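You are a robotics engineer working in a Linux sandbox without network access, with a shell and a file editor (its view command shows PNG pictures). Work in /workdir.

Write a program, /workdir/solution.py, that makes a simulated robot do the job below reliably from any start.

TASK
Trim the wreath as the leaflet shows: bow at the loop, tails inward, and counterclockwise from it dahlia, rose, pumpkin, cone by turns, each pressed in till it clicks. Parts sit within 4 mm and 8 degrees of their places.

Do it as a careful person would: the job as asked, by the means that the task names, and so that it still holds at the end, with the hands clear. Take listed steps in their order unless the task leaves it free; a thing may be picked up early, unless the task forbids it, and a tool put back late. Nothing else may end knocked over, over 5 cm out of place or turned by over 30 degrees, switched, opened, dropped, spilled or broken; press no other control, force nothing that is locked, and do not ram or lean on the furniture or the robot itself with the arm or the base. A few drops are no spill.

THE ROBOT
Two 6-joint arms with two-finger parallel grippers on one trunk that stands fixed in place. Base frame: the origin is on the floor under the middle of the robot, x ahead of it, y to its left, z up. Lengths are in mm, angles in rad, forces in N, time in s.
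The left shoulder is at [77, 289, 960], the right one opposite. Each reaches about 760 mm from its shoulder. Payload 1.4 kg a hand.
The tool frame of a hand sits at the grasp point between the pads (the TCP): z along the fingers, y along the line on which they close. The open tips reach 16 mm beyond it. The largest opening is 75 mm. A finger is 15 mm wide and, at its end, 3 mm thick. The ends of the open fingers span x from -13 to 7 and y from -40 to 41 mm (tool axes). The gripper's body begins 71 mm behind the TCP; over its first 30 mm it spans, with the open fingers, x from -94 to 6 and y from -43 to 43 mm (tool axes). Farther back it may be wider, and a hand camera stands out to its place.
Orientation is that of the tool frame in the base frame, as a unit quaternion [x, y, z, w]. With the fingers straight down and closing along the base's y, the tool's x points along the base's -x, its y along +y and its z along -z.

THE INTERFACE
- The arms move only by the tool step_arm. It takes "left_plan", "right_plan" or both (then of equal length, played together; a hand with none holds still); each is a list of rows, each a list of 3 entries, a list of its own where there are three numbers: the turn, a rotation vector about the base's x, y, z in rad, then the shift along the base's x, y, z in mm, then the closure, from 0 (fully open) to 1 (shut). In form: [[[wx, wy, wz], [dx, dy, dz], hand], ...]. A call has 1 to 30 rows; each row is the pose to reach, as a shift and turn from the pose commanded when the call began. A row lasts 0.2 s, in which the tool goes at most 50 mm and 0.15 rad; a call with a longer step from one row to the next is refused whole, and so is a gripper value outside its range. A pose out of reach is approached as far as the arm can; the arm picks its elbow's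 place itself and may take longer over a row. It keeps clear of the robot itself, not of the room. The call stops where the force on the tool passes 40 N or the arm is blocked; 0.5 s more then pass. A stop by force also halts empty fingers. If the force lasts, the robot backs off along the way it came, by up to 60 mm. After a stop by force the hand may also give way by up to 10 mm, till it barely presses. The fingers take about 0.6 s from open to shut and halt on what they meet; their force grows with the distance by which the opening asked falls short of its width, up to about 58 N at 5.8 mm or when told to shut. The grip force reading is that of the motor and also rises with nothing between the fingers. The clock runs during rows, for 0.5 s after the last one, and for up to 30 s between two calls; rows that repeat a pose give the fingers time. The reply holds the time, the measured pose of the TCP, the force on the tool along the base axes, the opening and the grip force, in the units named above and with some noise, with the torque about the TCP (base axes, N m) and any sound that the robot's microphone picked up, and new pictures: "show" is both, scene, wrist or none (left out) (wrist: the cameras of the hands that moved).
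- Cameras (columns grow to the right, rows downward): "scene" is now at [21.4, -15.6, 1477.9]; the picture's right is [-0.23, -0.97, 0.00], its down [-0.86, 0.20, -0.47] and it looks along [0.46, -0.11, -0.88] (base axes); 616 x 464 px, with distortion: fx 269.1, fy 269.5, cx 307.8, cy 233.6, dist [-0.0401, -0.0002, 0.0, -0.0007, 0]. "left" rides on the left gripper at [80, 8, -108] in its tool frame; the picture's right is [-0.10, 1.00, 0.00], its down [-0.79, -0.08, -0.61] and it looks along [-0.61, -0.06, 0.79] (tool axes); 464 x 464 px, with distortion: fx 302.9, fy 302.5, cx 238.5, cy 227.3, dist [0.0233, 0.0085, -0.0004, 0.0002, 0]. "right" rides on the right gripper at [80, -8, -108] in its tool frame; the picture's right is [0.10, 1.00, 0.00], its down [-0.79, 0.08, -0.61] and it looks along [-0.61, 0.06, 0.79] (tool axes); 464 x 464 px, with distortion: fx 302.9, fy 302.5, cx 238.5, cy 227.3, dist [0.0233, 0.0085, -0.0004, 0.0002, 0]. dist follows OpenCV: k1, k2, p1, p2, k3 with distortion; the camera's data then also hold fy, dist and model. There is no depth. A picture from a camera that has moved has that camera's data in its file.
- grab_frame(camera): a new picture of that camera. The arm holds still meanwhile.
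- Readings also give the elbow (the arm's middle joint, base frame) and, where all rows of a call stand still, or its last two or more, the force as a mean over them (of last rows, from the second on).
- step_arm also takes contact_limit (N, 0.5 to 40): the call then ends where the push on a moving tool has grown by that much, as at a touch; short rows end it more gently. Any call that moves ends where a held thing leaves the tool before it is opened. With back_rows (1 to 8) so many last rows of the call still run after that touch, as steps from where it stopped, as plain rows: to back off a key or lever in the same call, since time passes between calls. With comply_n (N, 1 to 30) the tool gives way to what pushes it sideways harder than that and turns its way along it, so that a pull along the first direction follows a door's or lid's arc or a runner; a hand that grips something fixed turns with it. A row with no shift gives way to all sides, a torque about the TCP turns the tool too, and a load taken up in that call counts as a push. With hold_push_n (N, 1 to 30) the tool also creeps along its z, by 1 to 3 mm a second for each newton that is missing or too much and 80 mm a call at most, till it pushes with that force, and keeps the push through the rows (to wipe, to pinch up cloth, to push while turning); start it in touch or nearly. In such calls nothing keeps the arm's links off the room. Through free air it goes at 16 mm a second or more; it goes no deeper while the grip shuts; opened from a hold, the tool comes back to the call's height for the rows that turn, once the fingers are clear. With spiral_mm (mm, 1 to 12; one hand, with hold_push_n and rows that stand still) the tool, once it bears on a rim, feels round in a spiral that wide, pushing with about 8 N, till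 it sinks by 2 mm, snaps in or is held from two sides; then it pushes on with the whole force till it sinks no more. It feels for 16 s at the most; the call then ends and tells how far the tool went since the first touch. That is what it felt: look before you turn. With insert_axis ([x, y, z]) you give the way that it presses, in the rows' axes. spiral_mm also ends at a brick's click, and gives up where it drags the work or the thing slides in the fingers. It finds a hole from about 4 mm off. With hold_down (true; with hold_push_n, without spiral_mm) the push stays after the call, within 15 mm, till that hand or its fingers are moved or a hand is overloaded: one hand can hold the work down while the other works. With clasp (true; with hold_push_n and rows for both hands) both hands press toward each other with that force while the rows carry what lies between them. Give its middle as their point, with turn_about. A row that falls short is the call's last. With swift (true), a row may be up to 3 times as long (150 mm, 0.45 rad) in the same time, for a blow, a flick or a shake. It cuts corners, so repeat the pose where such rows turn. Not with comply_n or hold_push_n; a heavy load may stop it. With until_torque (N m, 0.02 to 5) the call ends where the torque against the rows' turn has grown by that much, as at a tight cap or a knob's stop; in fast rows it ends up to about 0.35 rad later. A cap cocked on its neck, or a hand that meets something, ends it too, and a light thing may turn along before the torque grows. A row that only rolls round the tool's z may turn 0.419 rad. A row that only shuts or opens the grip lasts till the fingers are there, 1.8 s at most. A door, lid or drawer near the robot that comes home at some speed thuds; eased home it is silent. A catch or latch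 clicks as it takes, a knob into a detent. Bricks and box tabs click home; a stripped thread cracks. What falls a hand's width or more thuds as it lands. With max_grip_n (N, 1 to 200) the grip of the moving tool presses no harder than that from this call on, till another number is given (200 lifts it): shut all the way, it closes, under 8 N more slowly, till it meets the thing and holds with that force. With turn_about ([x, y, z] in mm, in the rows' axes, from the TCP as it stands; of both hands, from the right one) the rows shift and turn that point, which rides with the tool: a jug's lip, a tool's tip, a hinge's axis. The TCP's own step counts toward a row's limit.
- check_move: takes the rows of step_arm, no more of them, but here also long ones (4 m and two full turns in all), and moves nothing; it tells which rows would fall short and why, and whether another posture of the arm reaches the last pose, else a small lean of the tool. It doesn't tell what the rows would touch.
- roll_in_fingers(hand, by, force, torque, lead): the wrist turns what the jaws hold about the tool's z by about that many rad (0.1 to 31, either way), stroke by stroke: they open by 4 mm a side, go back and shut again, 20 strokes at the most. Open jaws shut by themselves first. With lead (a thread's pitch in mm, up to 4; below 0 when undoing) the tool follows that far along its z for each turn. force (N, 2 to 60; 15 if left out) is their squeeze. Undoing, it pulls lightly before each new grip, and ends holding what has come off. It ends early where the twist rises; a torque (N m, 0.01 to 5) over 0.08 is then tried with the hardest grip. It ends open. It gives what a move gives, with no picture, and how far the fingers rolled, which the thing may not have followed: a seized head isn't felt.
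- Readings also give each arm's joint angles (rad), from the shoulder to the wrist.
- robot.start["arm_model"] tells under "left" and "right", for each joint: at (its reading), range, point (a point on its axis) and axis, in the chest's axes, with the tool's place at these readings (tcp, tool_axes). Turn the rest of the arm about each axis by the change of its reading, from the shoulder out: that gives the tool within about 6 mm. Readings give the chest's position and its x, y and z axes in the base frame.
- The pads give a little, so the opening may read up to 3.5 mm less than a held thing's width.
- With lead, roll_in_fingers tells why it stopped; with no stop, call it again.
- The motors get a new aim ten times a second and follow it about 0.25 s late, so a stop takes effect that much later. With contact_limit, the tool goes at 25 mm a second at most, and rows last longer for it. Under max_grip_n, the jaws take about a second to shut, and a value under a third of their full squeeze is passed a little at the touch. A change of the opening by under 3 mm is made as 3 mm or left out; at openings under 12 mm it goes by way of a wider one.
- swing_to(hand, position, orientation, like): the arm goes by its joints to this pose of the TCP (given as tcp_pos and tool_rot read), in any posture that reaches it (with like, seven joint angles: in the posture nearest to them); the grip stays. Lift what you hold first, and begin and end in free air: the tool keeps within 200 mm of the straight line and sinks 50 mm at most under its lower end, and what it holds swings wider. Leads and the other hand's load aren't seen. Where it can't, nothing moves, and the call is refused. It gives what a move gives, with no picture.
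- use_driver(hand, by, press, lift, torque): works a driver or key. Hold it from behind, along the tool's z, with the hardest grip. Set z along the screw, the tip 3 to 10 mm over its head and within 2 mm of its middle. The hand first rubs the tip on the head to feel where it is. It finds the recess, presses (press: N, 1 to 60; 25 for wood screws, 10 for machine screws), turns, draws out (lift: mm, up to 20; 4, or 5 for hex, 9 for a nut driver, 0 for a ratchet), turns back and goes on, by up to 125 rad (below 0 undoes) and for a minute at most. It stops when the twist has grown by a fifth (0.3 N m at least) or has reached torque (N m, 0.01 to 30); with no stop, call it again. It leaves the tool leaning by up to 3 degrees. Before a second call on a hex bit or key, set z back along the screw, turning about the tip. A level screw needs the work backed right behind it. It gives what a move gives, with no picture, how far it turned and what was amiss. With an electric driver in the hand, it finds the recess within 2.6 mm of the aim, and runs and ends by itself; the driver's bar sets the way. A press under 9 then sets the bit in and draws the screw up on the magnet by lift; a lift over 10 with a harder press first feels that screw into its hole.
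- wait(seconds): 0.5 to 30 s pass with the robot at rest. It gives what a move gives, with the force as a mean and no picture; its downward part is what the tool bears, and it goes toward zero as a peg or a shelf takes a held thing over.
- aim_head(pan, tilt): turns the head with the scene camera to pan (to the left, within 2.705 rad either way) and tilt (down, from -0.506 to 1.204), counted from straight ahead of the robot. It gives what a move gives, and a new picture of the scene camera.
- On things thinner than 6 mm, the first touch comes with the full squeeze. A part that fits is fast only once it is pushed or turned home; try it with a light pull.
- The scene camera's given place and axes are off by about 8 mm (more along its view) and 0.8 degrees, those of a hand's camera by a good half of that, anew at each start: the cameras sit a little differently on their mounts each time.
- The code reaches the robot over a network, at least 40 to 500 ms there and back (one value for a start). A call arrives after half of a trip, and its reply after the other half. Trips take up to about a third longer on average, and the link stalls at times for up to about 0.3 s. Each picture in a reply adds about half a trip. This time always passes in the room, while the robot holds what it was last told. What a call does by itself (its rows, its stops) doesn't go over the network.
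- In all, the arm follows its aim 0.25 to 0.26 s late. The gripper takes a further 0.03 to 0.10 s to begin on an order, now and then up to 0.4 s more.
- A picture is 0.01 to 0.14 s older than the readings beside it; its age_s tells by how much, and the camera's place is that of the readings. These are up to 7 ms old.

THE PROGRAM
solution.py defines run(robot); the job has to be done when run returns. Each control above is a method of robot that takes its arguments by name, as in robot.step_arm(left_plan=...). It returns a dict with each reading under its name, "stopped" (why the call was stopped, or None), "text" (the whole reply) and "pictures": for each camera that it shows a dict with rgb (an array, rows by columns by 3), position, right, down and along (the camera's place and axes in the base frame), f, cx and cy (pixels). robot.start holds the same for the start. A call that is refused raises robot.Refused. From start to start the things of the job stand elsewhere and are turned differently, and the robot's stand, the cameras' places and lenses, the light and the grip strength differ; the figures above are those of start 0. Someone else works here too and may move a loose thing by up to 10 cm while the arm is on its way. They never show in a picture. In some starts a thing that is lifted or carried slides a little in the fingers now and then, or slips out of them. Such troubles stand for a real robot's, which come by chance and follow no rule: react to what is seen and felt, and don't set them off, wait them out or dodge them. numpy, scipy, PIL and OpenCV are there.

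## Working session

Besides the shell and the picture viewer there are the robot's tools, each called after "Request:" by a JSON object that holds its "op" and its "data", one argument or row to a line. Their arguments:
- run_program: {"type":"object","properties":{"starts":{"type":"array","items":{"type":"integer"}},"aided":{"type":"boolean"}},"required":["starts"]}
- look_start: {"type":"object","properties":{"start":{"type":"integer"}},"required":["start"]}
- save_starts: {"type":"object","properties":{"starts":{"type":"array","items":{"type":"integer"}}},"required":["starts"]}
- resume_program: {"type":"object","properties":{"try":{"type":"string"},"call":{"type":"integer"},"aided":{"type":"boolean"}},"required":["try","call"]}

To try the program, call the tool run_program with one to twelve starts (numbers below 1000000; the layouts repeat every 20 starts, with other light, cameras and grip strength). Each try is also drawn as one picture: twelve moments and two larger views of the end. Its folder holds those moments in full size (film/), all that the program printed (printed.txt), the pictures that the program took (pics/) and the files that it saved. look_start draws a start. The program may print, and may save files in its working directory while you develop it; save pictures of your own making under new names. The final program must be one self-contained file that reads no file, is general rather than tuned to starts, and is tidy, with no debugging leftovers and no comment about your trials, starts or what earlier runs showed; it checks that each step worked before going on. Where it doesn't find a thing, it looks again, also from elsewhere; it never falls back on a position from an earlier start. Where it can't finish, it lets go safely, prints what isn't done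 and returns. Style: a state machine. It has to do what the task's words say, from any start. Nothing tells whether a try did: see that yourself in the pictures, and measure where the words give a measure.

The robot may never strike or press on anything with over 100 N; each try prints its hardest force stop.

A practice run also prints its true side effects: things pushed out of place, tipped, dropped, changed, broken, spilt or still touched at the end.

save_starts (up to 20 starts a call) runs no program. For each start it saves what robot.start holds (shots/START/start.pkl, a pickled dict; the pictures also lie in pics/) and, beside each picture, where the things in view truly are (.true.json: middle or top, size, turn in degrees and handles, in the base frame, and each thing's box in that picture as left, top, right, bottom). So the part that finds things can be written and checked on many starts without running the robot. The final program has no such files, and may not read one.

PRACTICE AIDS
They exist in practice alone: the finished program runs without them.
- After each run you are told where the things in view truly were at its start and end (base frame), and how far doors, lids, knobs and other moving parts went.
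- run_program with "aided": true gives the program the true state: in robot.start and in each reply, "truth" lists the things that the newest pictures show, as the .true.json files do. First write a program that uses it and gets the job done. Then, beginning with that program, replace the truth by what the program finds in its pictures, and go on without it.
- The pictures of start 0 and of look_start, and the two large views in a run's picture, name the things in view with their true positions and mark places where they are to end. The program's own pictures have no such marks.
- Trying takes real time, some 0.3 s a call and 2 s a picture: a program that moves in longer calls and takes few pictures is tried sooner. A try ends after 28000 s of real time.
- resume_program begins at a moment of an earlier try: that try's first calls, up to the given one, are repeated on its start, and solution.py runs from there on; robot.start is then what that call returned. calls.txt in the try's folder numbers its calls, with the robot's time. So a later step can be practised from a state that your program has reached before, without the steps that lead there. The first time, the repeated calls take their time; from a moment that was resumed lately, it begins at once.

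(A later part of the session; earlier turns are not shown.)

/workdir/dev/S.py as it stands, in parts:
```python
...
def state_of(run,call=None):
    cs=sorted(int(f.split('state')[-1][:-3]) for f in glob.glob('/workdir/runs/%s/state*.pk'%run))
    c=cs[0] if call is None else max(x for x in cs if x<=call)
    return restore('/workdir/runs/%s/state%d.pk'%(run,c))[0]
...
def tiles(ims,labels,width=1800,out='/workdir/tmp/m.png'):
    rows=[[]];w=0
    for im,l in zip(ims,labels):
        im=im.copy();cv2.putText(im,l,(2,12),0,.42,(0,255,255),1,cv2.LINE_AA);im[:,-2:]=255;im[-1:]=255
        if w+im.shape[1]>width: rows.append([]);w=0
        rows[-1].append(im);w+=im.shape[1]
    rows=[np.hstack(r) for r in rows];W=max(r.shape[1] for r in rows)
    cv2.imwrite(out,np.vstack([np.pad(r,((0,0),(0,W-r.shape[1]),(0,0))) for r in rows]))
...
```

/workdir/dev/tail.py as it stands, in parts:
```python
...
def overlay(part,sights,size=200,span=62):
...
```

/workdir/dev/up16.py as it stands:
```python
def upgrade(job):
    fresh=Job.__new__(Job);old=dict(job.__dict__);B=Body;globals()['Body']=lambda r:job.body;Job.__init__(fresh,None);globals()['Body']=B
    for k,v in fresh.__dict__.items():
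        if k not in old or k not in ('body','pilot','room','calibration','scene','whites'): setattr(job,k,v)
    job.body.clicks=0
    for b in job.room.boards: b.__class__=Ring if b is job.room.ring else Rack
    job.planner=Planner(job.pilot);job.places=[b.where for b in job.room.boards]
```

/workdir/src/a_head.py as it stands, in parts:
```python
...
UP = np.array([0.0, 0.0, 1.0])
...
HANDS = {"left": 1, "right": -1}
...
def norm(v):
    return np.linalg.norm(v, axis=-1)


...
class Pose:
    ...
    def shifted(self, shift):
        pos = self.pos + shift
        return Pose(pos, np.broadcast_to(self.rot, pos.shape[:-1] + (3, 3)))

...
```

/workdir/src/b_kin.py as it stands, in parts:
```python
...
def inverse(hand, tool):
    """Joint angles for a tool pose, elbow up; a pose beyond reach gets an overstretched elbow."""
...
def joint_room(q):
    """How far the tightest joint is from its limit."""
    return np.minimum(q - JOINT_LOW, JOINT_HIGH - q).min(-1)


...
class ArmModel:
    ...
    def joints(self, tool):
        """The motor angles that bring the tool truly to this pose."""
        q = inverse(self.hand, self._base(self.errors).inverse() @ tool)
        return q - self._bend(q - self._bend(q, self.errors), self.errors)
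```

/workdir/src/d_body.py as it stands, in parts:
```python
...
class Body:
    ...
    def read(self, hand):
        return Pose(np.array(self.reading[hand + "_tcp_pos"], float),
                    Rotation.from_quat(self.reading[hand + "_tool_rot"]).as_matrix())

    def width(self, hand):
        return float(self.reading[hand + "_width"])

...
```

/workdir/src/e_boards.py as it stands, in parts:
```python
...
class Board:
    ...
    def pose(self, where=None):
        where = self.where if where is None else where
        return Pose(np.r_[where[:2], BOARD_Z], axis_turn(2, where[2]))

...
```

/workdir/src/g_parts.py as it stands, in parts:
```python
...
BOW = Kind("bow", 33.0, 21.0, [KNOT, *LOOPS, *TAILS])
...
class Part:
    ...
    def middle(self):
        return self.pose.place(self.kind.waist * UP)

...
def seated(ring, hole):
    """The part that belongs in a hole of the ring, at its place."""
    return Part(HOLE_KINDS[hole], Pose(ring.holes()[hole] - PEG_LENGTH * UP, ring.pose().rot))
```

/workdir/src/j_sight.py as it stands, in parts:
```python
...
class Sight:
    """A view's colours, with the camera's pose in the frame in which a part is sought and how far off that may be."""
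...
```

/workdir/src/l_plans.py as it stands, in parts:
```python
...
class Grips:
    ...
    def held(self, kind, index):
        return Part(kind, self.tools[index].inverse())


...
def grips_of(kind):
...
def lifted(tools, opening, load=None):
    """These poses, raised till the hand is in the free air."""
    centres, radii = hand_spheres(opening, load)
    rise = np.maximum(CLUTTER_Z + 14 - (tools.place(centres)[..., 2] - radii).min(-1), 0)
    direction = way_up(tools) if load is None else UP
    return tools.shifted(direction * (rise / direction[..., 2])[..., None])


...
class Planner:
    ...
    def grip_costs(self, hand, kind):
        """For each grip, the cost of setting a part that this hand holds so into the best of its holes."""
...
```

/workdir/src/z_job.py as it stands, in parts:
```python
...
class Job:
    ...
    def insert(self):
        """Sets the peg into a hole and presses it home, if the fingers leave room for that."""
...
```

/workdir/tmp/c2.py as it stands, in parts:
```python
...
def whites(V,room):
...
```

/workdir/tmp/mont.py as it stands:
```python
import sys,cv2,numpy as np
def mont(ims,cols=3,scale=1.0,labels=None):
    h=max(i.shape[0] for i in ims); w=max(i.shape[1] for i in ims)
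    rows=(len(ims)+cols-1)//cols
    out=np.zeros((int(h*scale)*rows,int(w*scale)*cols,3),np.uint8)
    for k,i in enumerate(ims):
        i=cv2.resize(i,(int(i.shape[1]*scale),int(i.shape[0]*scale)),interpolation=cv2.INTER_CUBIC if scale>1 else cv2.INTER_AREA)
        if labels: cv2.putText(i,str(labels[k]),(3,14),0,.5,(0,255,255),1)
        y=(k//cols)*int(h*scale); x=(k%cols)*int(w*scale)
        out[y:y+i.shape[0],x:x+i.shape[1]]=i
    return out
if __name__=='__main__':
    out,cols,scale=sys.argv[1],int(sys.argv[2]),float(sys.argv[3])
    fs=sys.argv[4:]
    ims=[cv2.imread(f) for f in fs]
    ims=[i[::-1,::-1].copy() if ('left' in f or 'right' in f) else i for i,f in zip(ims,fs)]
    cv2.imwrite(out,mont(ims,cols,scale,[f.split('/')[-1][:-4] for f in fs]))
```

Request:
{"op": "run_program", "data": {
  "starts": [3,9,10,11,12,13,14,15],
  "aided": true
}}

```text
start 3: the program ran to its end; ended at 562 s after 259 calls; force stops 0; side effects: none; picture: runs/020_start3/film.png
truly, at the start (base frame, mm): wreath ring middle [431.0, 20.0, 749.0], turned -90.0 degrees; dahlia pick middle [343.0, -342.0, 754.0], turned 83.0 degrees; rose pick middle [317.0, 412.0, 751.0], turned -111.0 degrees; cone pick middle [210.0, 319.0, 760.0], turned -146.0 degrees; dahlia pick middle [569.0, 294.0, 762.0], turned 12.0 degrees; rose pick middle [427.0, 416.0, 764.0], turned 178.0 degrees; pumpkin pick middle [343.0, -153.0, 762.0], turned 131.0 degrees; cone pick middle [275.0, -215.0, 781.0], turned -90.0 degrees; dahlia pick middle [564.0, -220.0, 752.0], turned -65.0 degrees; rose pick middle [438.0, 256.0, 770.0], turned -90.0 degrees; pumpkin pick middle [211.0, 262.0, 762.0], turned 103.0 degrees; cone pick middle [557.0, 412.0, 759.0], turned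 16.0 degrees; dahlia pick middle [253.0, -389.0, 762.0], turned 53.0 degrees; rose pick middle [358.0, 256.0, 770.0], turned -90.0 degrees; cone pick middle [435.0, -295.0, 781.0], turned -90.0 degrees; ribbon bow middle [366.0, -425.0, 753.0], turned -27.0 degrees
truly, at the end (base frame, mm): wreath ring middle [432.0, 19.0, 749.0], turned -90.0 degrees; dahlia pick middle [343.0, -342.0, 754.0], turned 83.0 degrees; rose pick middle [317.0, 412.0, 751.0], turned -111.0 degrees; pumpkin pick middle [534.0, -450.0, 758.0], turned -43.0 degrees; cone pick middle [210.0, 319.0, 760.0], turned -146.0 degrees; dahlia pick middle [569.0, 294.0, 762.0], turned 12.0 degrees; rose pick middle [427.0, 416.0, 764.0], turned 178.0 degrees; pumpkin pick middle [343.0, -153.0, 762.0], turned 128.0 degrees; cone pick middle [275.0, -215.0, 781.0], turned -90.0 degrees; dahlia pick middle [564.0, -220.0, 752.0], turned -65.0 degrees; rose pick middle [438.0, 256.0, 770.0], turned -90.0 degrees; pumpkin pick middle [211.0, 262.0, 762.0], turned 103.0 degrees; cone pick middle [557.0, 412.0, 759.0], turned 16.0 degrees; dahlia pick middle [253.0, -389.0, 762.0], turned 53.0 degrees; rose pick middle [358.0, 256.0, 770.0], turned -90.0 degrees; pumpkin pick middle [602.0, -279.0, 758.0], turned 98.0 degrees

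start 9: the program ran to its end; ended at 215 s after 103 calls; force stops 0; side effects: none; picture: runs/020_start9/film.png
truly, at the start (base frame, mm): wreath ring middle [508.0, -20.0, 749.0], turned -92.0 degrees; dahlia pick middle [456.0, -346.0, 768.0], turned -90.0 degrees; rose pick middle [329.0, 198.0, 764.0], turned -11.0 degrees; cone pick middle [375.0, 285.0, 781.0], turned -90.0 degrees; dahlia pick middle [536.0, 284.0, 768.0], turned -90.0 degrees; rose pick middle [618.0, 206.0, 770.0], turned -90.0 degrees; pumpkin pick middle [516.0, -222.0, 759.0], turned -108.0 degrees; cone pick middle [387.0, -459.0, 760.0], turned 165.0 degrees; rose pick middle [445.0, 362.0, 764.0], turned 35.0 degrees; pumpkin pick middle [376.0, 366.0, 758.0], turned 58.0 degrees; cone pick middle [615.0, 285.0, 781.0], turned -90.0 degrees; dahlia pick middle [321.0, -350.0, 762.0], turned 82.0 degrees; rose pick middle [752.0, 221.0, 764.0], turned -97.0 degrees; pumpkin pick middle [690.0, -205.0, 758.0], turned 76.0 degrees; cone pick middle [536.0, -387.0, 768.0], turned 54.0 degrees; ribbon bow middle [580.0, -490.0, 760.0], turned -164.0 degrees
truly, at the end (base frame, mm): wreath ring middle [508.0, -20.0, 749.0], turned -92.0 degrees; dahlia pick middle [456.0, -346.0, 768.0], turned -90.0 degrees; rose pick middle [329.0, 198.0, 764.0], turned -11.0 degrees; pumpkin pick middle [705.0, -421.0, 758.0], turned 180.0 degrees; cone pick middle [375.0, 285.0, 781.0], turned -90.0 degrees; dahlia pick middle [536.0, 284.0, 768.0], turned -90.0 degrees; rose pick middle [618.0, 206.0, 770.0], turned -90.0 degrees; pumpkin pick middle [516.0, -222.0, 759.0], turned -108.0 degrees; cone pick middle [387.0, -459.0, 760.0], turned 165.0 degrees; dahlia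 pick middle [616.0, -346.0, 768.0], turned -90.0 degrees; rose pick middle [445.0, 362.0, 764.0], turned 35.0 degrees; pumpkin pick middle [376.0, 366.0, 758.0], turned 58.0 degrees; cone pick middle [615.0, 285.0, 781.0], turned -90.0 degrees; dahlia pick middle [321.0, -350.0, 762.0], turned 82.0 degrees; rose pick middle [752.0, 221.0, 764.0], turned -97.0 degrees; pumpkin pick middle [690.0, -205.0, 758.0], turned 76.0 degrees

start 10: the program ran to its end; ended at 526 s after 231 calls; force stops 0; side effects: none; picture: runs/020_start10/film.png
truly, at the start (base frame, mm): wreath ring middle [506.0, -42.0, 749.0], turned -88.0 degrees; rose pick middle [322.0, 365.0, 764.0], turned -105.0 degrees; pumpkin pick middle [461.0, -464.0, 758.0], turned -178.0 degrees; cone pick middle [401.0, 374.0, 759.0], turned 113.0 degrees; dahlia pick middle [555.0, 333.0, 753.0], turned -51.0 degrees; rose pick middle [336.0, 278.0, 764.0], turned -111.0 degrees; pumpkin pick middle [455.0, -265.0, 776.0], turned -90.0 degrees; cone pick middle [375.0, -265.0, 781.0], turned -90.0 degrees; dahlia pick middle [383.0, -458.0, 762.0], turned -130.0 degrees; rose pick middle [538.0, 206.0, 770.0], turned -90.0 degrees; pumpkin pick middle [321.0, 198.0, 762.0], turned 122.0 degrees; cone pick middle [615.0, 285.0, 781.0], turned -90.0 degrees; dahlia pick middle [329.0, -355.0, 762.0], turned 1.0 degrees; rose pick middle [710.0, 293.0, 764.0], turned 159.0 degrees; pumpkin pick middle [656.0, -452.0, 758.0], turned -127.0 degrees; cone pick middle [557.0, -394.0, 759.0], turned -83.0 degrees
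truly, at the end (base frame, mm): wreath ring middle [508.0, -41.0, 749.0], turned -88.0 degrees; dahlia pick middle [576.0, -512.0, 762.0], turned 57.0 degrees; rose pick middle [322.0, 365.0, 764.0], turned -105.0 degrees; pumpkin pick middle [461.0, -464.0, 758.0], turned -178.0 degrees; cone pick middle [401.0, 374.0, 759.0], turned 113.0 degrees; dahlia pick middle [555.0, 333.0, 753.0], turned -51.0 degrees; rose pick middle [336.0, 278.0, 764.0], turned -111.0 degrees; pumpkin pick middle [455.0, -265.0, 776.0], turned -90.0 degrees; cone pick middle [375.0, -265.0, 781.0], turned -90.0 degrees; dahlia pick middle [383.0, -458.0, 762.0], turned -130.0 degrees; rose pick middle [538.0, 206.0, 770.0], turned -90.0 degrees; pumpkin pick middle [321.0, 198.0, 762.0], turned 122.0 degrees; cone pick middle [615.0, 285.0, 781.0], turned -90.0 degrees; dahlia pick middle [329.0, -355.0, 762.0], turned 1.0 degrees; rose pick middle [710.0, 293.0, 764.0], turned 159.0 degrees; pumpkin pick middle [656.0, -452.0, 758.0], turned -127.0 degrees

start 11: the program ran to its end; ended at 480 s after 193 calls; force stops 0; side effects: none; picture: runs/020_start11/film.png
truly, at the start (base frame, mm): wreath ring middle [431.0, 70.0, 749.0], turned -90.0 degrees; rose pick middle [358.0, 386.0, 770.0], turned -90.0 degrees; pumpkin pick middle [581.0, -160.0, 758.0], turned -132.0 degrees; cone pick middle [259.0, 486.0, 759.0], turned 44.0 degrees; dahlia pick middle [426.0, 439.0, 753.0], turned -20.0 degrees; rose pick middle [507.0, 433.0, 764.0], turned -28.0 degrees; pumpkin pick middle [355.0, -165.0, 776.0], turned -90.0 degrees; cone pick middle [294.0, -332.0, 760.0], turned 131.0 degrees; dahlia pick middle [516.0, -246.0, 768.0], turned -90.0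 degrees; rose pick middle [224.0, 372.0, 764.0], turned 62.0 degrees; pumpkin pick middle [230.0, 303.0, 759.0], turned 24.0 degrees; cone pick middle [672.0, 396.0, 759.0], turned -29.0 degrees; dahlia pick middle [243.0, -218.0, 762.0], turned -33.0 degrees; rose pick middle [358.0, 306.0, 770.0], turned -90.0 degrees; pumpkin pick middle [561.0, -210.0, 758.0], turned 92.0 degrees; cone pick middle [226.0, -145.0, 761.0], turned -121.0 degrees
truly, at the end (base frame, mm): wreath ring middle [431.0, 70.0, 749.0], turned -90.0 degrees; dahlia pick middle [660.0, -331.0, 762.0], turned 29.0 degrees; rose pick middle [358.0, 386.0, 770.0], turned -90.0 degrees; pumpkin pick middle [581.0, -160.0, 758.0], turned -132.0 degrees; cone pick middle [259.0, 486.0, 759.0], turned 44.0 degrees; dahlia pick middle [426.0, 439.0, 753.0], turned -20.0 degrees; rose pick middle [507.0, 433.0, 764.0], turned -28.0 degrees; pumpkin pick middle [355.0, -165.0, 776.0], turned -90.0 degrees; cone pick middle [294.0, -332.0, 760.0], turned 131.0 degrees; dahlia pick middle [516.0, -246.0, 768.0], turned -90.0 degrees; rose pick middle [224.0, 372.0, 764.0], turned 62.0 degrees; pumpkin pick middle [230.0, 303.0, 759.0], turned 24.0 degrees; cone pick middle [672.0, 396.0, 759.0], turned -29.0 degrees; dahlia pick middle [243.0, -218.0, 762.0], turned -33.0 degrees; rose pick middle [358.0, 306.0, 770.0], turned -90.0 degrees; pumpkin pick middle [561.0, -210.0, 758.0], turned 92.0 degrees

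start 12: the program ran to its end; ended at 246 s after 103 calls; force stops 0; side effects: none; picture: runs/020_start12/film.png
truly, at the start (base frame, mm): wreath ring middle [431.0, 70.0, 749.0], turned -89.0 degrees; dahlia pick middle [356.0, -246.0, 768.0], turned -90.0 degrees; rose pick middle [486.0, 458.0, 764.0], turned -69.0 degrees; pumpkin pick middle [723.0, -232.0, 758.0], turned -31.0 degrees; cone pick middle [246.0, 430.0, 762.0], turned -152.0 degrees; dahlia pick middle [355.0, 306.0, 768.0], turned 45.0 degrees; rose pick middle [518.0, 306.0, 770.0], turned -90.0 degrees; pumpkin pick middle [629.0, -202.0, 758.0], turned -32.0 degrees; cone pick middle [275.0, -165.0, 781.0], turned -90.0 degrees; dahlia pick middle [516.0, -246.0, 768.0], turned -90.0 degrees; rose pick middle [438.0, 306.0, 770.0], turned -90.0 degrees; pumpkin pick middle [275.0, 305.0, 776.0], turned -90.0 degrees; cone pick middle [605.0, 276.0, 760.0], turned -69.0 degrees; dahlia pick middle [542.0, -372.0, 762.0], turned -67.0 degrees; rose pick middle [672.0, 417.0, 764.0], turned 47.0 degrees; pumpkin pick middle [482.0, -421.0, 758.0], turned -36.0 degrees
truly, at the end (base frame, mm): wreath ring middle [431.0, 70.0, 749.0], turned -89.0 degrees; dahlia pick middle [356.0, -246.0, 768.0], turned -90.0 degrees; rose pick middle [486.0, 458.0, 764.0], turned -69.0 degrees; pumpkin pick middle [723.0, -232.0, 758.0], turned -31.0 degrees; cone pick middle [246.0, 430.0, 762.0], turned -152.0 degrees; dahlia pick middle [355.0, 306.0, 768.0], turned 45.0 degrees; rose pick middle [518.0, 306.0, 770.0], turned -90.0 degrees; pumpkin pick middle [629.0, -202.0, 758.0], turned -32.0 degrees; cone pick middle [275.0, -165.0, 781.0], turned -90.0 degrees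; dahlia pick middle [516.0, -246.0, 768.0], turned -90.0 degrees; rose pick middle [438.0, 306.0, 770.0], turned -90.0 degrees; pumpkin pick middle [275.0, 305.0, 776.0], turned -90.0 degrees; cone pick middle [605.0, 276.0, 760.0], turned -69.0 degrees; dahlia pick middle [542.0, -372.0, 762.0], turned -67.0 degrees; rose pick middle [672.0, 417.0, 764.0], turned 47.0 degrees; pumpkin pick middle [482.0, -421.0, 758.0], turned -36.0 degrees

start 13: the program ran to its end; ended at 196 s after 82 calls; force stops 0; side effects: none; picture: runs/020_start13/film.png
truly, at the start (base frame, mm): wreath ring middle [531.0, -30.0, 749.0], turned -90.0 degrees; dahlia pick middle [534.0, -381.0, 762.0], turned 63.0 degrees; rose pick middle [336.0, 280.0, 764.0], turned 167.0 degrees; pumpkin pick middle [679.0, -481.0, 758.0], turned -83.0 degrees; cone pick middle [389.0, 349.0, 760.0], turned -64.0 degrees; dahlia pick middle [536.0, 284.0, 768.0], turned -90.0 degrees; rose pick middle [666.0, 194.0, 764.0], turned -18.0 degrees; pumpkin pick middle [435.0, -431.0, 758.0], turned 102.0 degrees; cone pick middle [375.0, -265.0, 781.0], turned -90.0 degrees; dahlia pick middle [696.0, -310.0, 762.0], turned -140.0 degrees; rose pick middle [746.0, 263.0, 764.0], turned 129.0 degrees; pumpkin pick middle [450.0, 353.0, 758.0], turned -159.0 degrees; cone pick middle [606.0, 329.0, 763.0], turned 112.0 degrees; dahlia pick middle [376.0, -346.0, 768.0], turned -90.0 degrees; rose pick middle [458.0, 206.0, 770.0], turned -90.0 degrees; pumpkin pick middle [573.0, -214.0, 758.0], turned 18.0 degrees
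truly, at the end (base frame, mm): wreath ring middle [531.0, -30.0, 749.0], turned -90.0 degrees; dahlia pick middle [534.0, -381.0, 762.0], turned 63.0 degrees; rose pick middle [336.0, 280.0, 764.0], turned 167.0 degrees; pumpkin pick middle [679.0, -481.0, 758.0], turned -83.0 degrees; cone pick middle [389.0, 349.0, 760.0], turned -64.0 degrees; dahlia pick middle [536.0, 284.0, 768.0], turned -90.0 degrees; rose pick middle [666.0, 194.0, 764.0], turned -18.0 degrees; pumpkin pick middle [435.0, -431.0, 758.0], turned 102.0 degrees; cone pick middle [375.0, -265.0, 781.0], turned -90.0 degrees; dahlia pick middle [696.0, -310.0, 762.0], turned -140.0 degrees; rose pick middle [746.0, 263.0, 764.0], turned 129.0 degrees; pumpkin pick middle [450.0, 353.0, 758.0], turned -159.0 degrees; cone pick middle [606.0, 329.0, 763.0], turned 112.0 degrees; dahlia pick middle [376.0, -346.0, 768.0], turned -90.0 degrees; rose pick middle [458.0, 206.0, 770.0], turned -90.0 degrees; pumpkin pick middle [573.0, -214.0, 758.0], turned 18.0 degrees
Setback: the bow is out of reach.
Setback: the bow is out of reach.
Setback: the bow is out of reach.
Setback: the bow is out of reach.
Setback: the bow is out of reach.
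dev stop

start 14: the program ran to its end; ended at 205 s after 83 calls; force stops 0; side effects: none; picture: runs/020_start14/film.png
truly, at the start (base frame, mm): wreath ring middle [434.0, 60.0, 749.0], turned -89.0 degrees; dahlia pick middle [250.0, -315.0, 762.0], turned 89.0 degrees; pumpkin pick middle [435.0, -165.0, 776.0], turned -90.0 degrees; cone pick middle [253.0, 461.0, 760.0], turned 85.0 degrees; rose pick middle [607.0, 326.0, 764.0], turned 79.0 degrees; pumpkin pick middle [223.0, -278.0, 762.0], turned -91.0 degrees; cone pick middle [275.0, -165.0, 781.0], turned -90.0 degrees; dahlia pick middle [545.0, -295.0, 762.0], turned -118.0 degrees; rose pick middle [438.0, 306.0, 770.0], turned -90.0 degrees; pumpkin pick middle [209.0, 277.0, 758.0], turned -112.0 degrees; dahlia pick middle [620.0, -151.0, 762.0], turned 91.0 degrees; rose pick middle [342.0, 432.0, 764.0], turned 0.0 degrees; pumpkin pick middle [430.0, -425.0, 758.0], turned -72.0 degrees; cone pick middle [346.0, -297.0, 762.0], turned -63.0 degrees; ribbon bow middle [320.0, -402.0, 753.0], turned -6.0 degrees
truly, at the end (base frame, mm): wreath ring middle [434.0, 60.0, 749.0], turned -89.0 degrees; dahlia pick middle [250.0, -315.0, 762.0], turned 89.0 degrees; rose pick middle [571.0, 466.0, 764.0], turned -76.0 degrees; pumpkin pick middle [435.0, -165.0, 776.0], turned -90.0 degrees; cone pick middle [253.0, 461.0, 760.0], turned 85.0 degrees; dahlia pick middle [629.0, 398.0, 762.0], turned 82.0 degrees; rose pick middle [607.0, 326.0, 764.0], turned 79.0 degrees; pumpkin pick middle [223.0, -278.0, 762.0], turned -91.0 degrees; cone pick middle [275.0, -165.0, 781.0], turned -90.0 degrees; dahlia pick middle [545.0, -295.0, 762.0], turned -118.0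 degrees; rose pick middle [438.0, 306.0, 770.0], turned -90.0 degrees; pumpkin pick middle [209.0, 277.0, 758.0], turned -112.0 degrees; cone pick middle [515.0, 385.0, 781.0], turned -90.0 degrees; dahlia pick middle [620.0, -151.0, 762.0], turned 91.0 degrees; rose pick middle [342.0, 432.0, 764.0], turned 0.0 degrees; pumpkin pick middle [430.0, -425.0, 758.0], turned -72.0 degrees
Setback: the bow is out of reach.
Setback: the bow is out of reach.
Setback: the bow is out of reach.
Setback: the bow is out of reach.
Setback: the bow is out of reach.
dev stop

start 15: the program ran to its end; ended at 170 s after 78 calls; force stops 0; side effects: wr bow is still touched; picture: runs/020_start15/film.png
truly, at the start (base frame, mm): wreath ring middle [495.0, 36.0, 749.0], turned -93.0 degrees; dahlia pick middle [406.0, -296.0, 768.0], turned -90.0 degrees; rose pick middle [419.0, 390.0, 764.0], turned 154.0 degrees; pumpkin pick middle [485.0, -215.0, 776.0], turned -90.0 degrees; cone pick middle [286.0, 367.0, 759.0], turned -75.0 degrees; dahlia pick middle [560.0, 417.0, 762.0], turned -171.0 degrees; rose pick middle [632.0, 328.0, 764.0], turned 179.0 degrees; pumpkin pick middle [578.0, -157.0, 762.0], turned 35.0 degrees; cone pick middle [260.0, -254.0, 760.0], turned 176.0 degrees; dahlia pick middle [623.0, -283.0, 762.0], turned 33.0 degrees; rose pick middle [488.0, 256.0, 770.0], turned -90.0 degrees; pumpkin pick middle [252.0, 299.0, 762.0], turned 173.0 degrees; dahlia pick middle [322.0, -422.0, 762.0], turned 92.0 degrees; rose pick middle [408.0, 256.0, 770.0], turned -90.0 degrees; pumpkin pick middle [589.0, -341.0, 758.0], turned 70.0 degrees; cone pick middle [485.0, -295.0, 781.0], turned -90.0 degrees
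truly, at the end (base frame, mm): wreath ring middle [495.0, 36.0, 749.0], turned -93.0 degrees; dahlia pick middle [406.0, -296.0, 768.0], turned -90.0 degrees; rose pick middle [419.0, 390.0, 764.0], turned 154.0 degrees; pumpkin pick middle [485.0, -215.0, 776.0], turned -90.0 degrees; cone pick middle [286.0, 367.0, 759.0], turned -75.0 degrees; dahlia pick middle [560.0, 417.0, 762.0], turned -171.0 degrees; rose pick middle [632.0, 328.0, 764.0], turned 179.0 degrees; pumpkin pick middle [578.0, -157.0, 762.0], turned 35.0 degrees; cone pick middle [260.0, -254.0, 760.0], turned 176.0 degrees; dahlia pick middle [623.0, -283.0, 762.0], turned 33.0 degrees; rose pick middle [488.0, 256.0, 770.0], turned -90.0 degrees; pumpkin pick middle [252.0, 299.0, 762.0], turned 173.0 degrees; cone pick middle [705.0, 337.0, 759.0], turned 114.0 degrees; dahlia pick middle [322.0, -422.0, 762.0], turned 92.0 degrees; rose pick middle [408.0, 256.0, 770.0], turned -90.0 degrees; pumpkin pick middle [589.0, -341.0, 758.0], turned 70.0 degrees
Setback: the left hand didn't get through.
Setback: the left hand didn't get through.
Setback: the left hand didn't get through.
Setback: the left hand didn't get through.
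Setback: the left hand didn't get through.
dev stop
```

```bash
cd /workdir; python3 dev/sum.py 020 -v
```

```text
020_start10 done 1 pecks 1 | choose #228 t 519.30 cpu 77 mb 216 07:54:16
   #41 bow r(682,-291) t3/None s3888 Gr3.22/2934 I(76,1) PASS1.95 I(86,0) PASS2.29 I(76,0) PASS1.94 I(84,0) PASS2.29 I(88,0) PASS1.94 I(72,0) LAY_DOWN#143
   #149 bow r(492,-36) t33/None s3255 Gl2.34/1411 I(81,1) PASS1.81 I(87,0) h0 c2.04 sl0.4 {#202 stopped in row 3 (right hand): the arm was blocked (hand on something outside); the comman} SET p1 F14.89 bow r(618,-22) t0/None s3626 TAMP DONE F18.23
   #228
020_start11 done 1 pecks 1 | choose #191 t 475.30 cpu 62 mb 213 07:53:17
   #41 bow r(394,-332) t1/None s3300 Gr1.85/3085 I(37,1) PASS1.92 I(41,1) PASS1.14 I(48,0) PASS1.91 I(28,0) PASS1.13 I(48,0) PASS1.91 I(25,0) LAY_DOWN#136
   #142 bow l(382,60) t180/None s4224 Gr1.48/2695 I(82,0) PASS0.26 I(60,0) h0 c0.08 sl0.3 DONE p1 F17.00
   #191
020_start12 done 1 pecks 1 | choose #100 t 240.20 cpu 49 mb 214 07:49:38
   #43 bow r(437,-335) t0/None s3455 Gr1.05/3453 I(63,0) h0 c0.74 sl0.7 SET p1 F17.00 bow r(542,78) t0/None s3383 TAMP DONE F21.00
   #100
020_start13 done 0 pecks  | recover #82 t 195.70 cpu 62 mb 214 07:48:56
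   #43 bow r(545,-487) t24/None s1899 Grinf <the bow is out of reach  #48>
   #49 bow r(546,-487) t24/None s1751 Grinf <the bow is out of reach  #58>
   #59 bow r(546,-486) t24/None s1688 Grinf <the bow is out of reach  #67>
   #68 bow r(545,-486) t25/None s1924 Grinf <the bow is out of reach  #74>
   #75 bow r(545,-486) t25/None s1979 Grinf <the bow is out of reach  #82>
020_start14 done 0 pecks  | recover #83 t 204.70 cpu 80 mb 214 07:49:52
   #42 bow r(326,-384) t25/None s2625 Grinf <the bow is out of reach  #49>
   #50 bow r(326,-384) t25/None s2673 Grinf <the bow is out of reach  #56>
   #57 bow r(326,-384) t25/None s2628 Grinf <the bow is out of reach  #65>
   #66 bow r(326,-384) t25/None s2753 Grinf <the bow is out of reach  #74>
   #75 bow r(326,-384) t25/None s2700 Grinf <the bow is out of reach  #83>
020_start15 done 0 pecks  | recover #78 t 169.80 cpu 37 mb 213 07:47:58
   #41 bow r(445,-410) t1/None s2848 Gr3.13/2903 I(41,0) PASS2.31 <the left hand didn't get through  #67> <the left hand didn't get through  #72> <the left hand didn't get through  #74> <the left hand didn't get through  #76> <the left hand didn't get through  #78>
020_start3 done 1 pecks 1 | choose #257 t 558.10 cpu 85 mb 214 07:55:08
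   #41 bow r(373,-413) t25/None s2848 Gr3.72/2458 I(80,1) PASS1.46 I(74,1) PASS1.14 I(101,0) PASS1.47 I(36,0) PASS1.14 I(100,0) PASS1.47 I(37,0) LAY_DOWN#144
   #150 bow l(428,14) t34/None s4329 Gr0.81/2167 I(45,1) PASS1.46 I(104,0) PASS0.17 I(53,0) PASS1.46 I(97,0) PASS0.17 I(65,0) h0 c0.13 sl0.6 DONE p1 F18.47
   #257
020_start9 done 1 pecks 1 | choose #100 t 209.70 cpu 48 mb 213 07:48:58
   #44 bow r(593,-505) t3/None s3847 Gr2.02/4205 I(57,0) h0 c0.62 sl0.7 SET p1 F18.47 bow r(628,-23) t1/None s3668 TAMP DONE F14.84
   #100
```

```bash
cd /workdir && for s in 10 11 3 15; do echo "--- $s"; grep -E "GRASP|INSPECT|seat cost|PASS|SEAT|SETB" runs/020_start$s/dev.txt | cut -c1-220; done
```

```text
--- 10
GRASP right cost 3.22 [ 661.6 -328.4  778.3] z [ 4.8  5.1 -7.1] open 57.00 axis in hand [-7.  -0.  -7.2]
INSPECT right w 35.70 middle [-24.9   8.7  33.5] axis [-7.  -0.2 -7.2] tip moved [ 0.6 -0.2 -0.5] score 1073.44 head 0.49 stem 75.57 doubt 0.53 0.89
  seat cost inf
PASS right cost 1.95 width 21.00 axis in taker [-8.7  0.  -5. ] giver z [ 5.1  7.9 -3.4] taker z [ 2.2 -7.1 -6.6]
INSPECT left w 21.00 middle [ 2.4 -1.   8.2] axis [-8.7 -0.2 -5. ] tip moved [ 0.7 -0.4 -0.3] score 1250.89 head 0.51 stem 86.19 doubt 0.44 0.71
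  seat cost inf
PASS left cost 2.29 width 53.00 axis in taker [-7.7  0.   6.4] giver z [ 4.3 -8.4 -3.4] taker z [ 4.6  7.9 -4. ]
INSPECT right w 52.50 middle [21.1 -0.5 47.1] axis [-7.5 -0.   6.6] tip moved [ 2.2 -0.9  0. ] score 3272.21 head 0.61 stem 76.17 doubt 0.35 0.56
  seat cost inf
PASS right cost 1.94 width 21.00 axis in taker [-8.7  0.  -5. ] giver z [ 5.1  7.9 -3.4] taker z [ 2.4 -8.1 -5.4]
INSPECT left w 21.00 middle [ 3.  -0.9  9.7] axis [-8.7 -0.1 -5. ] tip moved [ 1.8 -0.5  0.2] score 1278.07 head 0.51 stem 84.11 doubt 0.44 0.72
  seat cost inf
PASS left cost 2.29 width 53.00 axis in taker [-7.7  0.   6.4] giver z [ 4.3 -8.4 -3.4] taker z [ 4.7  7.9 -4. ]
INSPECT right w 52.50 middle [21.6  0.5 47.4] axis [-7.6  0.   6.5] tip moved [-0.3  0.5  1.3] score 3307.25 head 0.67 stem 88.44 doubt 0.35 0.56
  seat cost inf
PASS right cost 1.94 width 21.00 axis in taker [-8.7  0.  -5. ] giver z [ 5.1  7.9 -3.4] taker z [ 2.4 -8.  -5.5]
INSPECT left w 21.30 middle [ 2.2 -0.6 10.4] axis [-8.6  0.1 -5.2] tip moved [ 0.3 -0.9  1.7] score 798.26 head 0.58 stem 71.99 doubt 0.44 0.76
  seat cost inf
GRASP left cost 2.34 [466.6 -14.1 793. ] z [ 3.9 -3.5 -8.5] open 57.00 axis in hand [-9.1 -0.  -4.2]
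INSPECT left w 36.00 middle [-16.2  -0.3  38.2] axis [-9.1 -0.1 -4.1] tip moved [ 0.2  0.2 -0.6] score 1280.58 head 0.50 stem 81.45 doubt 0.65 0.89
  seat cost inf
PASS left cost 1.81 width 53.00 axis in taker [-8.2  0.  -5.7] giver z [ 3.5 -6.8 -6.4] taker z [ 3.3  5.5 -7.7]
INSPECT right w 52.50 middle [-32.3   0.3  41.7] axis [-8.2  0.1 -5.8] tip moved [-3.8 -0.2  1. ] score 1073.09 head 0.45 stem 86.84 doubt 0.42 1.01
  seat cost 2.04
SEAT 0 cost 2.04 z [ 8.2  0.4 -5.8]
--- 11
GRASP right cost 1.85 [ 380.4 -361.7  777.6] z [-2.2 -2.5 -9.4] open 57.00 axis in hand [ 3.4 -0.  -9.4]
INSPECT right w 35.90 middle [-33.5   7.5  -3.7] axis [ 3.1 -0.  -9.5] tip moved [-0.  -1.3  1.7] score 1579.72 head 0.38 stem 37.09 doubt 0.67 0.77
  seat cost inf
PASS right cost 1.92 width 37.00 axis in taker [ 9.8  0.  -1.7] giver z [ 7.1  3.  -6.4] taker z [ 3.6 -6.8 -6.4]
INSPECT left w 36.10 middle [ 8.1 -0.3 41.7] axis [ 9.9 -0.1 -1.7] tip moved [0.7 0.1 0.3] score 2252.41 head 0.66 stem 41.46 doubt 0.51 0.80
  seat cost inf
PASS left cost 1.14 width 21.00 axis in taker [-2.6  0.  -9.7] giver z [ 0.9 -7.6 -6.4] taker z [ 8.   5.  -3.3]
INSPECT right w 21.00 middle [-1.7 -0.6 11.1] axis [-2.7 -0.1 -9.6] tip moved [-1.8 -0.3  2.2] score 1318.07 head 0.57 stem 48.47 doubt 0.44 0.65
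  seat cost inf
PASS right cost 1.91 width 53.00 axis in taker [9.4 0.  3.4] giver z [ 6.3  7.  -3.4] taker z [-1.3 -6.9 -7.1]
INSPECT left w 52.50 middle [ 23.2   0.3 -25.7] axis [9.4 0.1 3.3] tip moved [0.1 0.1 0. ] score 1862.54 head 0.58 stem 28.07 doubt 0.40 0.49
  seat cost inf
PASS left cost 1.13 width 21.00 axis in taker [  0.9   0.  -10. ] giver z [ 4.  -6.5 -6.4] taker z [ 3.4  9.2 -2. ]
INSPECT right w 21.20 middle [-1.7 -0.3 10.6] axis [  0.9   0.  -10. ] tip moved [-1.2 -0.2  0.9] score 1621.33 head 0.57 stem 48.42 doubt 0.44 0.60
  seat cost inf
PASS right cost 1.91 width 53.00 axis in taker [9.1 0.  4.2] giver z [ 2.8  9.  -3.4] taker z [ 0.3 -7.4 -6.7]
INSPECT left w 52.50 middle [ 25.8   0.2 -23.5] axis [ 9.1 -0.   4.2] tip moved [-0.6  0.4  1.6] score 1560.01 head 0.61 stem 24.89 doubt 0.42 0.48
  seat cost inf
GRASP right cost 1.48 [410.6  84.4 768.3] z [ 2.6  2.3 -9.4] open 73.00 axis in hand [ 3.4 -0.   9.4]
INSPECT right w 52.50 middle [41.1 -0.6  5.3] axis [ 3.4 -0.1  9.4] tip moved [-0.3 -0.3  0.5] score 3586.63 head 0.66 stem 81.95 doubt 0.29 0.46
  seat cost inf
PASS right cost 0.26 width 21.00 axis in taker [-6.4  0.  -7.7] giver z [ 2.8  9.  -3.4] taker z [-0.8 -9.2 -3.8]
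INSPECT left w 21.00 middle [ 0.7  0.1 10.3] axis [-6.4 -0.  -7.7] tip moved [1.2 0.1 1.1] score 1031.97 head 0.56 stem 59.55 doubt 0.40 0.75
  seat cost 0.08
SEAT 0 cost 0.08 z [-0.  -6.4 -7.7]
--- 3
GRASP right cost 3.72 [ 337.6 -395.1  776.3] z [ 5.  -3.4 -8. ] open 57.00 axis in hand [-7.3  1.2 -6.8]
INSPECT right w 37.80 middle [-21.7  18.   31.2] axis [-6.9  0.6 -7.3] tip moved [-7.5 -2.6  4.8] score 846.57 head 0.48 stem 79.51 doubt 0.65 0.88
  seat cost inf
PASS right cost 1.46 width 37.00 axis in taker [-8.2  0.  -5.7] giver z [ 2.9  7.1 -6.4] taker z [ 2.1 -7.5 -6.2]
INSPECT left w 36.20 middle [-20.1  -0.1  33.6] axis [-8.1  0.1 -5.9] tip moved [ 0.6 -0.4 -0.6] score 1066.79 head 0.50 stem 74.40 doubt 1.00 0.90
  seat cost inf
PASS left cost 1.14 width 21.00 axis in taker [-8.7  0.  -5. ] giver z [ 0.3 -9.4 -3.4] taker z [ 3.2  6.8 -6.6]
INSPECT right w 24.40 middle [-1.4 -0.9 11.7] axis [-8.5  0.  -5.2] tip moved [-0.9 -0.9 -0.4] score 999.25 head 0.53 stem 101.12 doubt 0.41 0.68
  seat cost inf
PASS right cost 1.47 width 37.00 axis in taker [ 5.   0.  -8.7] giver z [ 9.   2.8 -3.4] taker z [ 0.2 -7.7 -6.4]
INSPECT left w 36.40 middle [29.6 -1.2 26.1] axis [ 5.2  0.4 -8.5] tip moved [-1.7 -2.5  2. ] score 2541.17 head 0.68 stem 36.28 doubt 0.42 0.57
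  seat cost inf
PASS left cost 1.14 width 21.00 axis in taker [-8.7  0.  -5. ] giver z [ 0.3 -9.4 -3.4] taker z [ 8.7  2.2 -4.5]
INSPECT right w 25.00 middle [-1.6 -0.7 10.9] axis [-8.6 -0.3 -5.1] tip moved [-2.5  0.4 -1.3] score 1289.82 head 0.51 stem 100.38 doubt 0.42 0.69
  seat cost inf
PASS right cost 1.47 width 37.00 axis in taker [ 5.   0.  -8.7] giver z [ 9.   2.8 -3.4] taker z [ 0.  -7.6 -6.5]
INSPECT left w 36.20 middle [28.7 -0.9 26. ] axis [ 5.1  0.1 -8.6] tip moved [-2.7 -1.2  2. ] score 2575.15 head 0.65 stem 36.90 doubt 0.45 0.57
  seat cost inf
GRASP right cost 0.81 [428.9  12.9 776.5] z [-0.7  0.8 -9.9] open 41.00 axis in hand [-6.3  1.5 -7.7]
INSPECT right w 22.00 middle [-0.4 -0.5 10.1] axis [-5.9  0.9 -8. ] tip moved [-1.1  1.3  2.2] score 496.88 head 0.33 stem 44.75 doubt 0.92 0.98
  seat cost inf
PASS right cost 1.46 width 53.00 axis in taker [-10.   0.  -0.] giver z [ 2.9  7.1 -6.4] taker z [ 2.5 -6.8 -6.9]
INSPECT left w 50.80 middle [-10.9 -10.1  48.4] axis [-10.    0.2   0.4] tip moved [ -1.4 -10.6  -2.8] score 2609.76 head 0.55 stem 103.68 doubt 0.36 0.75
  seat cost inf
PASS left cost 0.17 width 21.00 axis in taker [-6.4  0.  -7.7] giver z [ 3.5 -6.8 -6.4] taker z [ 3.6  6.5 -6.7]
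INSPECT right w 21.20 middle [ 1.8 -0.8 10.2] axis [-6.3  0.3 -7.8] tip moved [ 2.  -1.5  1.1] score 1093.26 head 0.54 stem 53.39 doubt 0.37 0.77
  seat cost inf
PASS right cost 1.46 width 53.00 axis in taker [-9.8  0.  -1.7] giver z [ 2.9  7.1 -6.4] taker z [ 3.7 -6.3 -6.8]
INSPECT left w 52.40 middle [-16.1  -0.4  47.8] axis [-9.9  0.1 -1.6] tip moved [ 0.1 -0.8 -0.2] score 2066.55 head 0.51 stem 96.65 doubt 0.40 0.83
  seat cost inf
PASS left cost 0.17 width 21.00 axis in taker [-6.4  0.  -7.7] giver z [ 3.5 -6.8 -6.4] taker z [ 3.9  6.4 -6.6]
INSPECT right w 21.00 middle [-0.4 -0.8 11.2] axis [-6.3 -0.1 -7.7] tip moved [ 0.  -0.8  1.9] score 1173.56 head 0.58 stem 65.20 doubt 0.40 0.77
  seat cost 0.13
SEAT 0 cost 0.13 z [ 0.   6.3 -7.7]
--- 15
GRASP right cost 3.13 [ 434.8 -439.   775.4] z [-0.3 -5.6 -8.3] open 48.00 axis in hand [-5.7 -0.  -8.2]
INSPECT right w 36.00 middle [ 27.4   9.2 -14. ] axis [-5.8  0.1 -8.2] tip moved [ 0.4  0.1 -1.5] score 1094.66 head 0.54 stem 41.35 doubt 0.40 0.63
  seat cost inf
PASS right cost 2.31 width 37.00 axis in taker [-6.4  0.   7.7] giver z [ 0.1  9.4 -3.4] taker z [ 7.5 -4.7 -4.8]
SETBACK the left hand didn't get through 
SETBACK the left hand didn't get through 
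SETBACK the left hand didn't get through 
SETBACK the left hand didn't get through 
SETBACK the left hand didn't get through 
```

```bash
cd /workdir && cat > tmp/b3.py <<'E'
import sys;sys.path.insert(0,'/workdir/dev')
from S import *
import re
for run in ('020_start3','020_start11','020_start10'):
  for c in re.findall(r'== (?:hand_over|insert) #(\d+)',open('/workdir/runs/%s/dev.txt'%run).read()):
    job=state_of(run,int(c));h=job.hand;held=job.pilot.loads[h];pl=job.planner
    tool=seated(job.room.ring,0).pose@held.pose.inverse();m=job.body.models[h];q=m.joints(tool.shifted(5*UP));ql=m.joints(lifted(tool,job.body.width(h)+8))
    print(run,c,h,'x',held.pose.rot[:,0],'z',held.axis,'toolz',tool.rot[:,2],'room %.2f %.2f'%(joint_room(q),joint_room(ql)),q, '| plan x',job.handover[1].held.pose.rot[:,0],'%.2f'%job.handover[1].cost)
  for h in HANDS:
    c=pl.grip_costs(h,BOW);g=grips_of(BOW);print(h,[(int(f),round(float(v),2)) for f,v in zip(np.round(np.degrees(np.arctan2(-g.tools.rot[:,2,0],-g.tools.rot[:,2,2]))),c) if v<9],[ (g.widths[i],g.tools.rot[i,:2,1].round()) for i in [c.argmin()]])
E
python3 tmp/b3.py
```

```text
020_start3 59 right x [ 0.43  0.83 -0.34] z [-0.69  0.06 -0.73] toolz [-0.34 -0.6  -0.73] room -1.92 -1.97 [ 0.69  2.39 -1.56  3.04  1.81  2.96] | plan x [-0. -1.  0.] 1.46
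020_start3 76 left x [-0.02 -1.    0.01] z [-0.81  0.01 -0.59] toolz [ 0.01  0.81 -0.59] room -1.56 -1.63 [ 0.73  2.25 -1.2   2.85  2.24  2.47] | plan x [ 0.  1. -0.] 1.14
020_start3 93 right x [-0.01  1.    0.01] z [-0.85  0.   -0.52] toolz [ 0.01 -0.85 -0.52] room -1.73 -1.79 [ 0.76  2.35 -1.37  3.    2.25  2.62] | plan x [0. 1. 0.] 1.47
020_start3 110 left x [-0.02  1.    0.04] z [ 0.52  0.04 -0.85] toolz [ 0.04  0.52 -0.85] room -1.42 -1.45 [ 0.76  2.18 -1.06  2.42  2.01 -0.79] | plan x [ 0.  1. -0.] 1.14
020_start3 127 right x [-0.02  1.   -0.02] z [-0.86 -0.03 -0.51] toolz [-0.02 -0.86 -0.51] room -1.81 -1.89 [ 0.75  2.39 -1.45  3.07  2.23  2.62] | plan x [0. 1. 0.] 1.47
020_start3 172 right x [-0.2  -0.98  0.03] z [-0.59  0.09 -0.8 ] toolz [ 0.03  0.59 -0.8 ] room 0.34 -0.14 [ 0.48  1.23  0.7   0.85  1.02 -0.78] | plan x [-0.  0.  1.] 1.46
020_start3 189 left x [ 0.04 -0.23  0.97] z [-1.    0.02  0.04] toolz [0.97 0.23 0.04] room -0.05 0.34 [ 0.88  1.26  1.81 -1.55  2.7  -0.13] | plan x [-0. -1.  0.] 0.17
020_start3 204 right x [-0.   -1.   -0.03] z [-0.63  0.03 -0.78] toolz [-0.03  0.63 -0.78] room 0.29 -0.13 [ 0.47  1.25  0.65  0.91  0.95 -1.01] | plan x [-0.17  0.    0.98] 1.46
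020_start3 220 left x [-0.16 -0.    0.99] z [-0.99  0.01 -0.16] toolz [ 0.99  0.   -0.16] room 0.29 0.66 [ 0.8   1.01  2.04 -1.21  2.38  0.13] | plan x [-0. -1.  0.] 0.17
020_start3 237 right x [ 0.01 -1.    0.  ] z [-0.63 -0.01 -0.77] toolz [ 0.    0.63 -0.77] room 0.45 0.29 [ 0.47  1.18  0.81  0.79  0.96 -1.  ] | plan x [-0. -1.  0.] 0.17
left [(40, 0.11), (60, 0.6), (15, 0.97), (20, 0.94), (25, 0.93), (30, 0.93), (35, 0.95), (40, 0.98), (45, 1.02), (50, 1.2), (55, 1.34)] [(np.float64(21.0), array([ 1., -0.]))]
right [(40, 0.16), (60, 0.6), (20, 0.94), (25, 0.93), (30, 0.93), (35, 0.95), (40, 0.98), (45, 1.02), (50, 1.2), (55, 1.34)] [(np.float64(21.0), array([-1.,  0.]))]
020_start11 56 right x [0.17 0.98 0.06] z [ 0.31 -0.   -0.95] toolz [ 0.05  0.3  -0.95] room -0.38 -0.38 [0.6  1.52 0.16 1.23 1.35 2.4 ] | plan x [0. 1. 0.] 1.92
020_start11 73 left x [ 0.01  1.   -0.  ] z [ 0.99 -0.01 -0.17] toolz [-0.01  0.99 -0.17] room -2.10 -2.01 [ 0.75  2.77 -1.74  3.43  2.37 -0.21] | plan x [ 0.  1. -0.] 1.14
020_start11 89 right x [-0.01  1.   -0.01] z [-0.27 -0.01 -0.96] toolz [-0.01 -0.27 -0.96] room -0.94 -1.04 [ 0.67  1.84 -0.58  2.06  1.78  2.26] | plan x [ 0.34  0.   -0.94] 1.91
020_start11 104 left x [ 0.33  0.01 -0.94] z [0.94 0.01 0.33] toolz [-0.94 -0.    0.33] room -2.52 -2.44 [ 0.37  3.09 -2.01  4.02  1.22 -0.13] | plan x [0. 1. 0.] 1.13
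020_start11 119 right x [0.01 1.   0.  ] z [ 0.09  0.   -1.  ] toolz [ 0.    0.09 -1.  ] room -0.43 -0.52 [ 0.58  1.6  -0.07  1.56  1.49  2.18] | plan x [ 0.42  0.   -0.91] 1.91
020_start11 159 right x [ 0.94 -0.01 -0.34] z [ 0.34 -0.01  0.94] toolz [-0.34 -0.    0.94] room -3.15 -2.87 [ 0.69  3.21 -1.84  4.65  1.38 -0.62] | plan x [ 0.  1. -0.] 0.26
020_start11 175 left x [ 0.    1.   -0.01] z [-0.64 -0.   -0.77] toolz [-0.   -0.64 -0.77] room 0.71 0.53 [ 0.31  1.04  1.08  0.79  0.9  -1.18] | plan x [ 0.  1. -0.] 0.26
left [(-10, 0.77), (-5, 0.73), (0, 0.96), (20, 0.36), (40, 0.1), (60, 0.61), (10, 1.0), (15, 0.96), (20, 0.93), (25, 0.93), (30, 0.93), (35, 0.95), (40, 0.98), (45, 1.02), (50, 1.2), (55, 1.34)] [(np.float64(21.0), array([ 1., -0.]))]
right [(60, 0.6), (30, 0.94), (35, 0.95), (40, 0.98), (45, 1.02), (50, 1.2), (55, 1.34)] [(np.float64(21.0), array([-1.,  0.]))]
020_start10 62 right x [-0.16 -0.97  0.18] z [-0.7  -0.02 -0.72] toolz [ 0.15  0.68 -0.72] room 0.17 -0.14 [ 0.25  1.34  0.53  0.87  0.9  -0.97] | plan x [ 0.  1. -0.] 1.95
020_start10 79 left x [-0.02  1.   -0.01] z [-0.87 -0.02 -0.5 ] toolz [ 0.03 -0.86 -0.5 ] room -0.18 -0.27 [ 0.37  1.57  0.18  0.77  0.64 -0.86] | plan x [0.64 0.   0.77] 2.29
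020_start10 94 right x [ 0.66 -0.01  0.75] z [-0.75 -0.    0.66] toolz [0.75 0.04 0.66] room -0.56 -0.51 [ 0.63  1.98  0.86 -2.06  2.02 -0.4 ] | plan x [ 0.  1. -0.] 1.94
020_start10 109 left x [-0.02  1.    0.  ] z [-0.87 -0.01 -0.5 ] toolz [ 0.04 -0.86 -0.5 ] room -0.16 -0.24 [ 0.37  1.56  0.2   0.74  0.64 -0.85] | plan x [0.64 0.   0.77] 2.29
020_start10 126 right x [0.65 0.01 0.76] z [-0.76  0.    0.65] toolz [0.76 0.02 0.65] room -0.56 -0.51 [ 0.64  1.98  0.85 -2.06  2.04 -0.42] | plan x [ 0.  1. -0.] 1.94
020_start10 168 left x [-0.01  1.   -0.  ] z [-0.91 -0.01 -0.41] toolz [ 0.04 -0.91 -0.41] room 0.34 0.02 [ 0.29  1.36  0.7   0.42  0.51 -0.87] | plan x [-0.57  0.    0.82] 1.81
020_start10 185 right x [-0.58  0.    0.82] z [-0.82  0.01 -0.58] toolz [ 0.82  0.04 -0.58] room 1.03 1.03 [ 0.58  0.9   1.62 -0.24  2.01  0.35] | plan x [0. 1. 0.] 2.33
left [(40, 0.98), (45, 1.02), (50, 1.2), (55, 1.34)] [(np.float64(53.0), array([0., 1.]))]
right [(30, 0.93), (35, 0.95), (40, 0.98), (45, 1.02), (50, 1.2), (55, 1.33)] [(np.float64(53.0), array([0., 1.]))]
```

```bash
cd /workdir && cat > tmp/b3.py <<'E'
import sys;sys.path.insert(0,'/workdir/dev')
from S import *
import re
ims=[];lab=[]
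for run in ('020_start13','020_start14','020_start3','020_start15','020_start10'):
    c=re.findall(r'== pick #(\d+)',open('/workdir/runs/%s/dev.txt'%run).read())[0]
    job=state_of(run,int(c));r=job.room;print(run,r.wall,r.block,job.part.middle,job.part.pose.rot.T.round(2).tolist(),[(p.kind.name,p.middle.round().tolist()) for p in job.planner.loose if norm(p.middle-job.part.middle)<130])
    ims.append(overlay(job.part,[Sight(job.scene,job.whites['scene'])],300,150));lab.append(run)
    ims.append(cv2.imread(sorted(glob.glob('/workdir/runs/%s/fits/%04d_0.png'%(run,int(c))))[0]));ims[-1]=cv2.resize(ims[-1],None,fx=1.5,fy=1.5);lab.append('')
tiles(ims,lab,1600)
E
python3 tmp/b3.py
```

```text
020_start13 -554.0 [ 536. -448.    0.] [ 545.26 -486.79  768.49] [[-0.28, 0.87, 0.4], [-0.96, -0.25, -0.13], [-0.01, -0.41, 0.91]] [('dahlia', [537.0, -387.0, 770.0]), ('pumpkin', [436.0, -434.0, 766.0])]
020_start14 -436.0 [ 436. -330.    0.] [ 325.65 -384.15  769.28] [[0.1, 0.9, 0.43], [-0.99, 0.11, 0.01], [-0.04, -0.42, 0.91]] [('dahlia', [254.0, -307.0, 770.0]), ('pumpkin', [431.0, -416.0, 759.0]), ('cone', [341.0, -291.0, 763.0])]
020_start3 -486.0 [ 438. -384.    0.] [ 372.96 -412.89  770.14] [[0.41, 0.81, 0.42], [-0.9, 0.44, 0.02], [-0.17, -0.38, 0.91]] [('dahlia', [259.0, -388.0, 766.0]), ('dahlia', [350.0, -346.0, 756.0])]
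020_start15 -490.0 [ 480. -386.    0.] [ 445.1  -410.19  770.36] [[-0.95, 0.31, -0.0], [-0.31, -0.95, -0.02], [-0.01, -0.02, 1.0]] [('dahlia', [324.0, -428.0, 766.0]), ('dahlia', [401.0, -297.0, 776.0]), ('cone', [480.0, -297.0, 788.0])]
020_start10 -530.0 [ 540. -428.    0.] [ 682.04 -290.73  771.09] [[0.9, -0.43, 0.05], [0.43, 0.9, -0.0], [-0.04, 0.02, 1.0]] []
```

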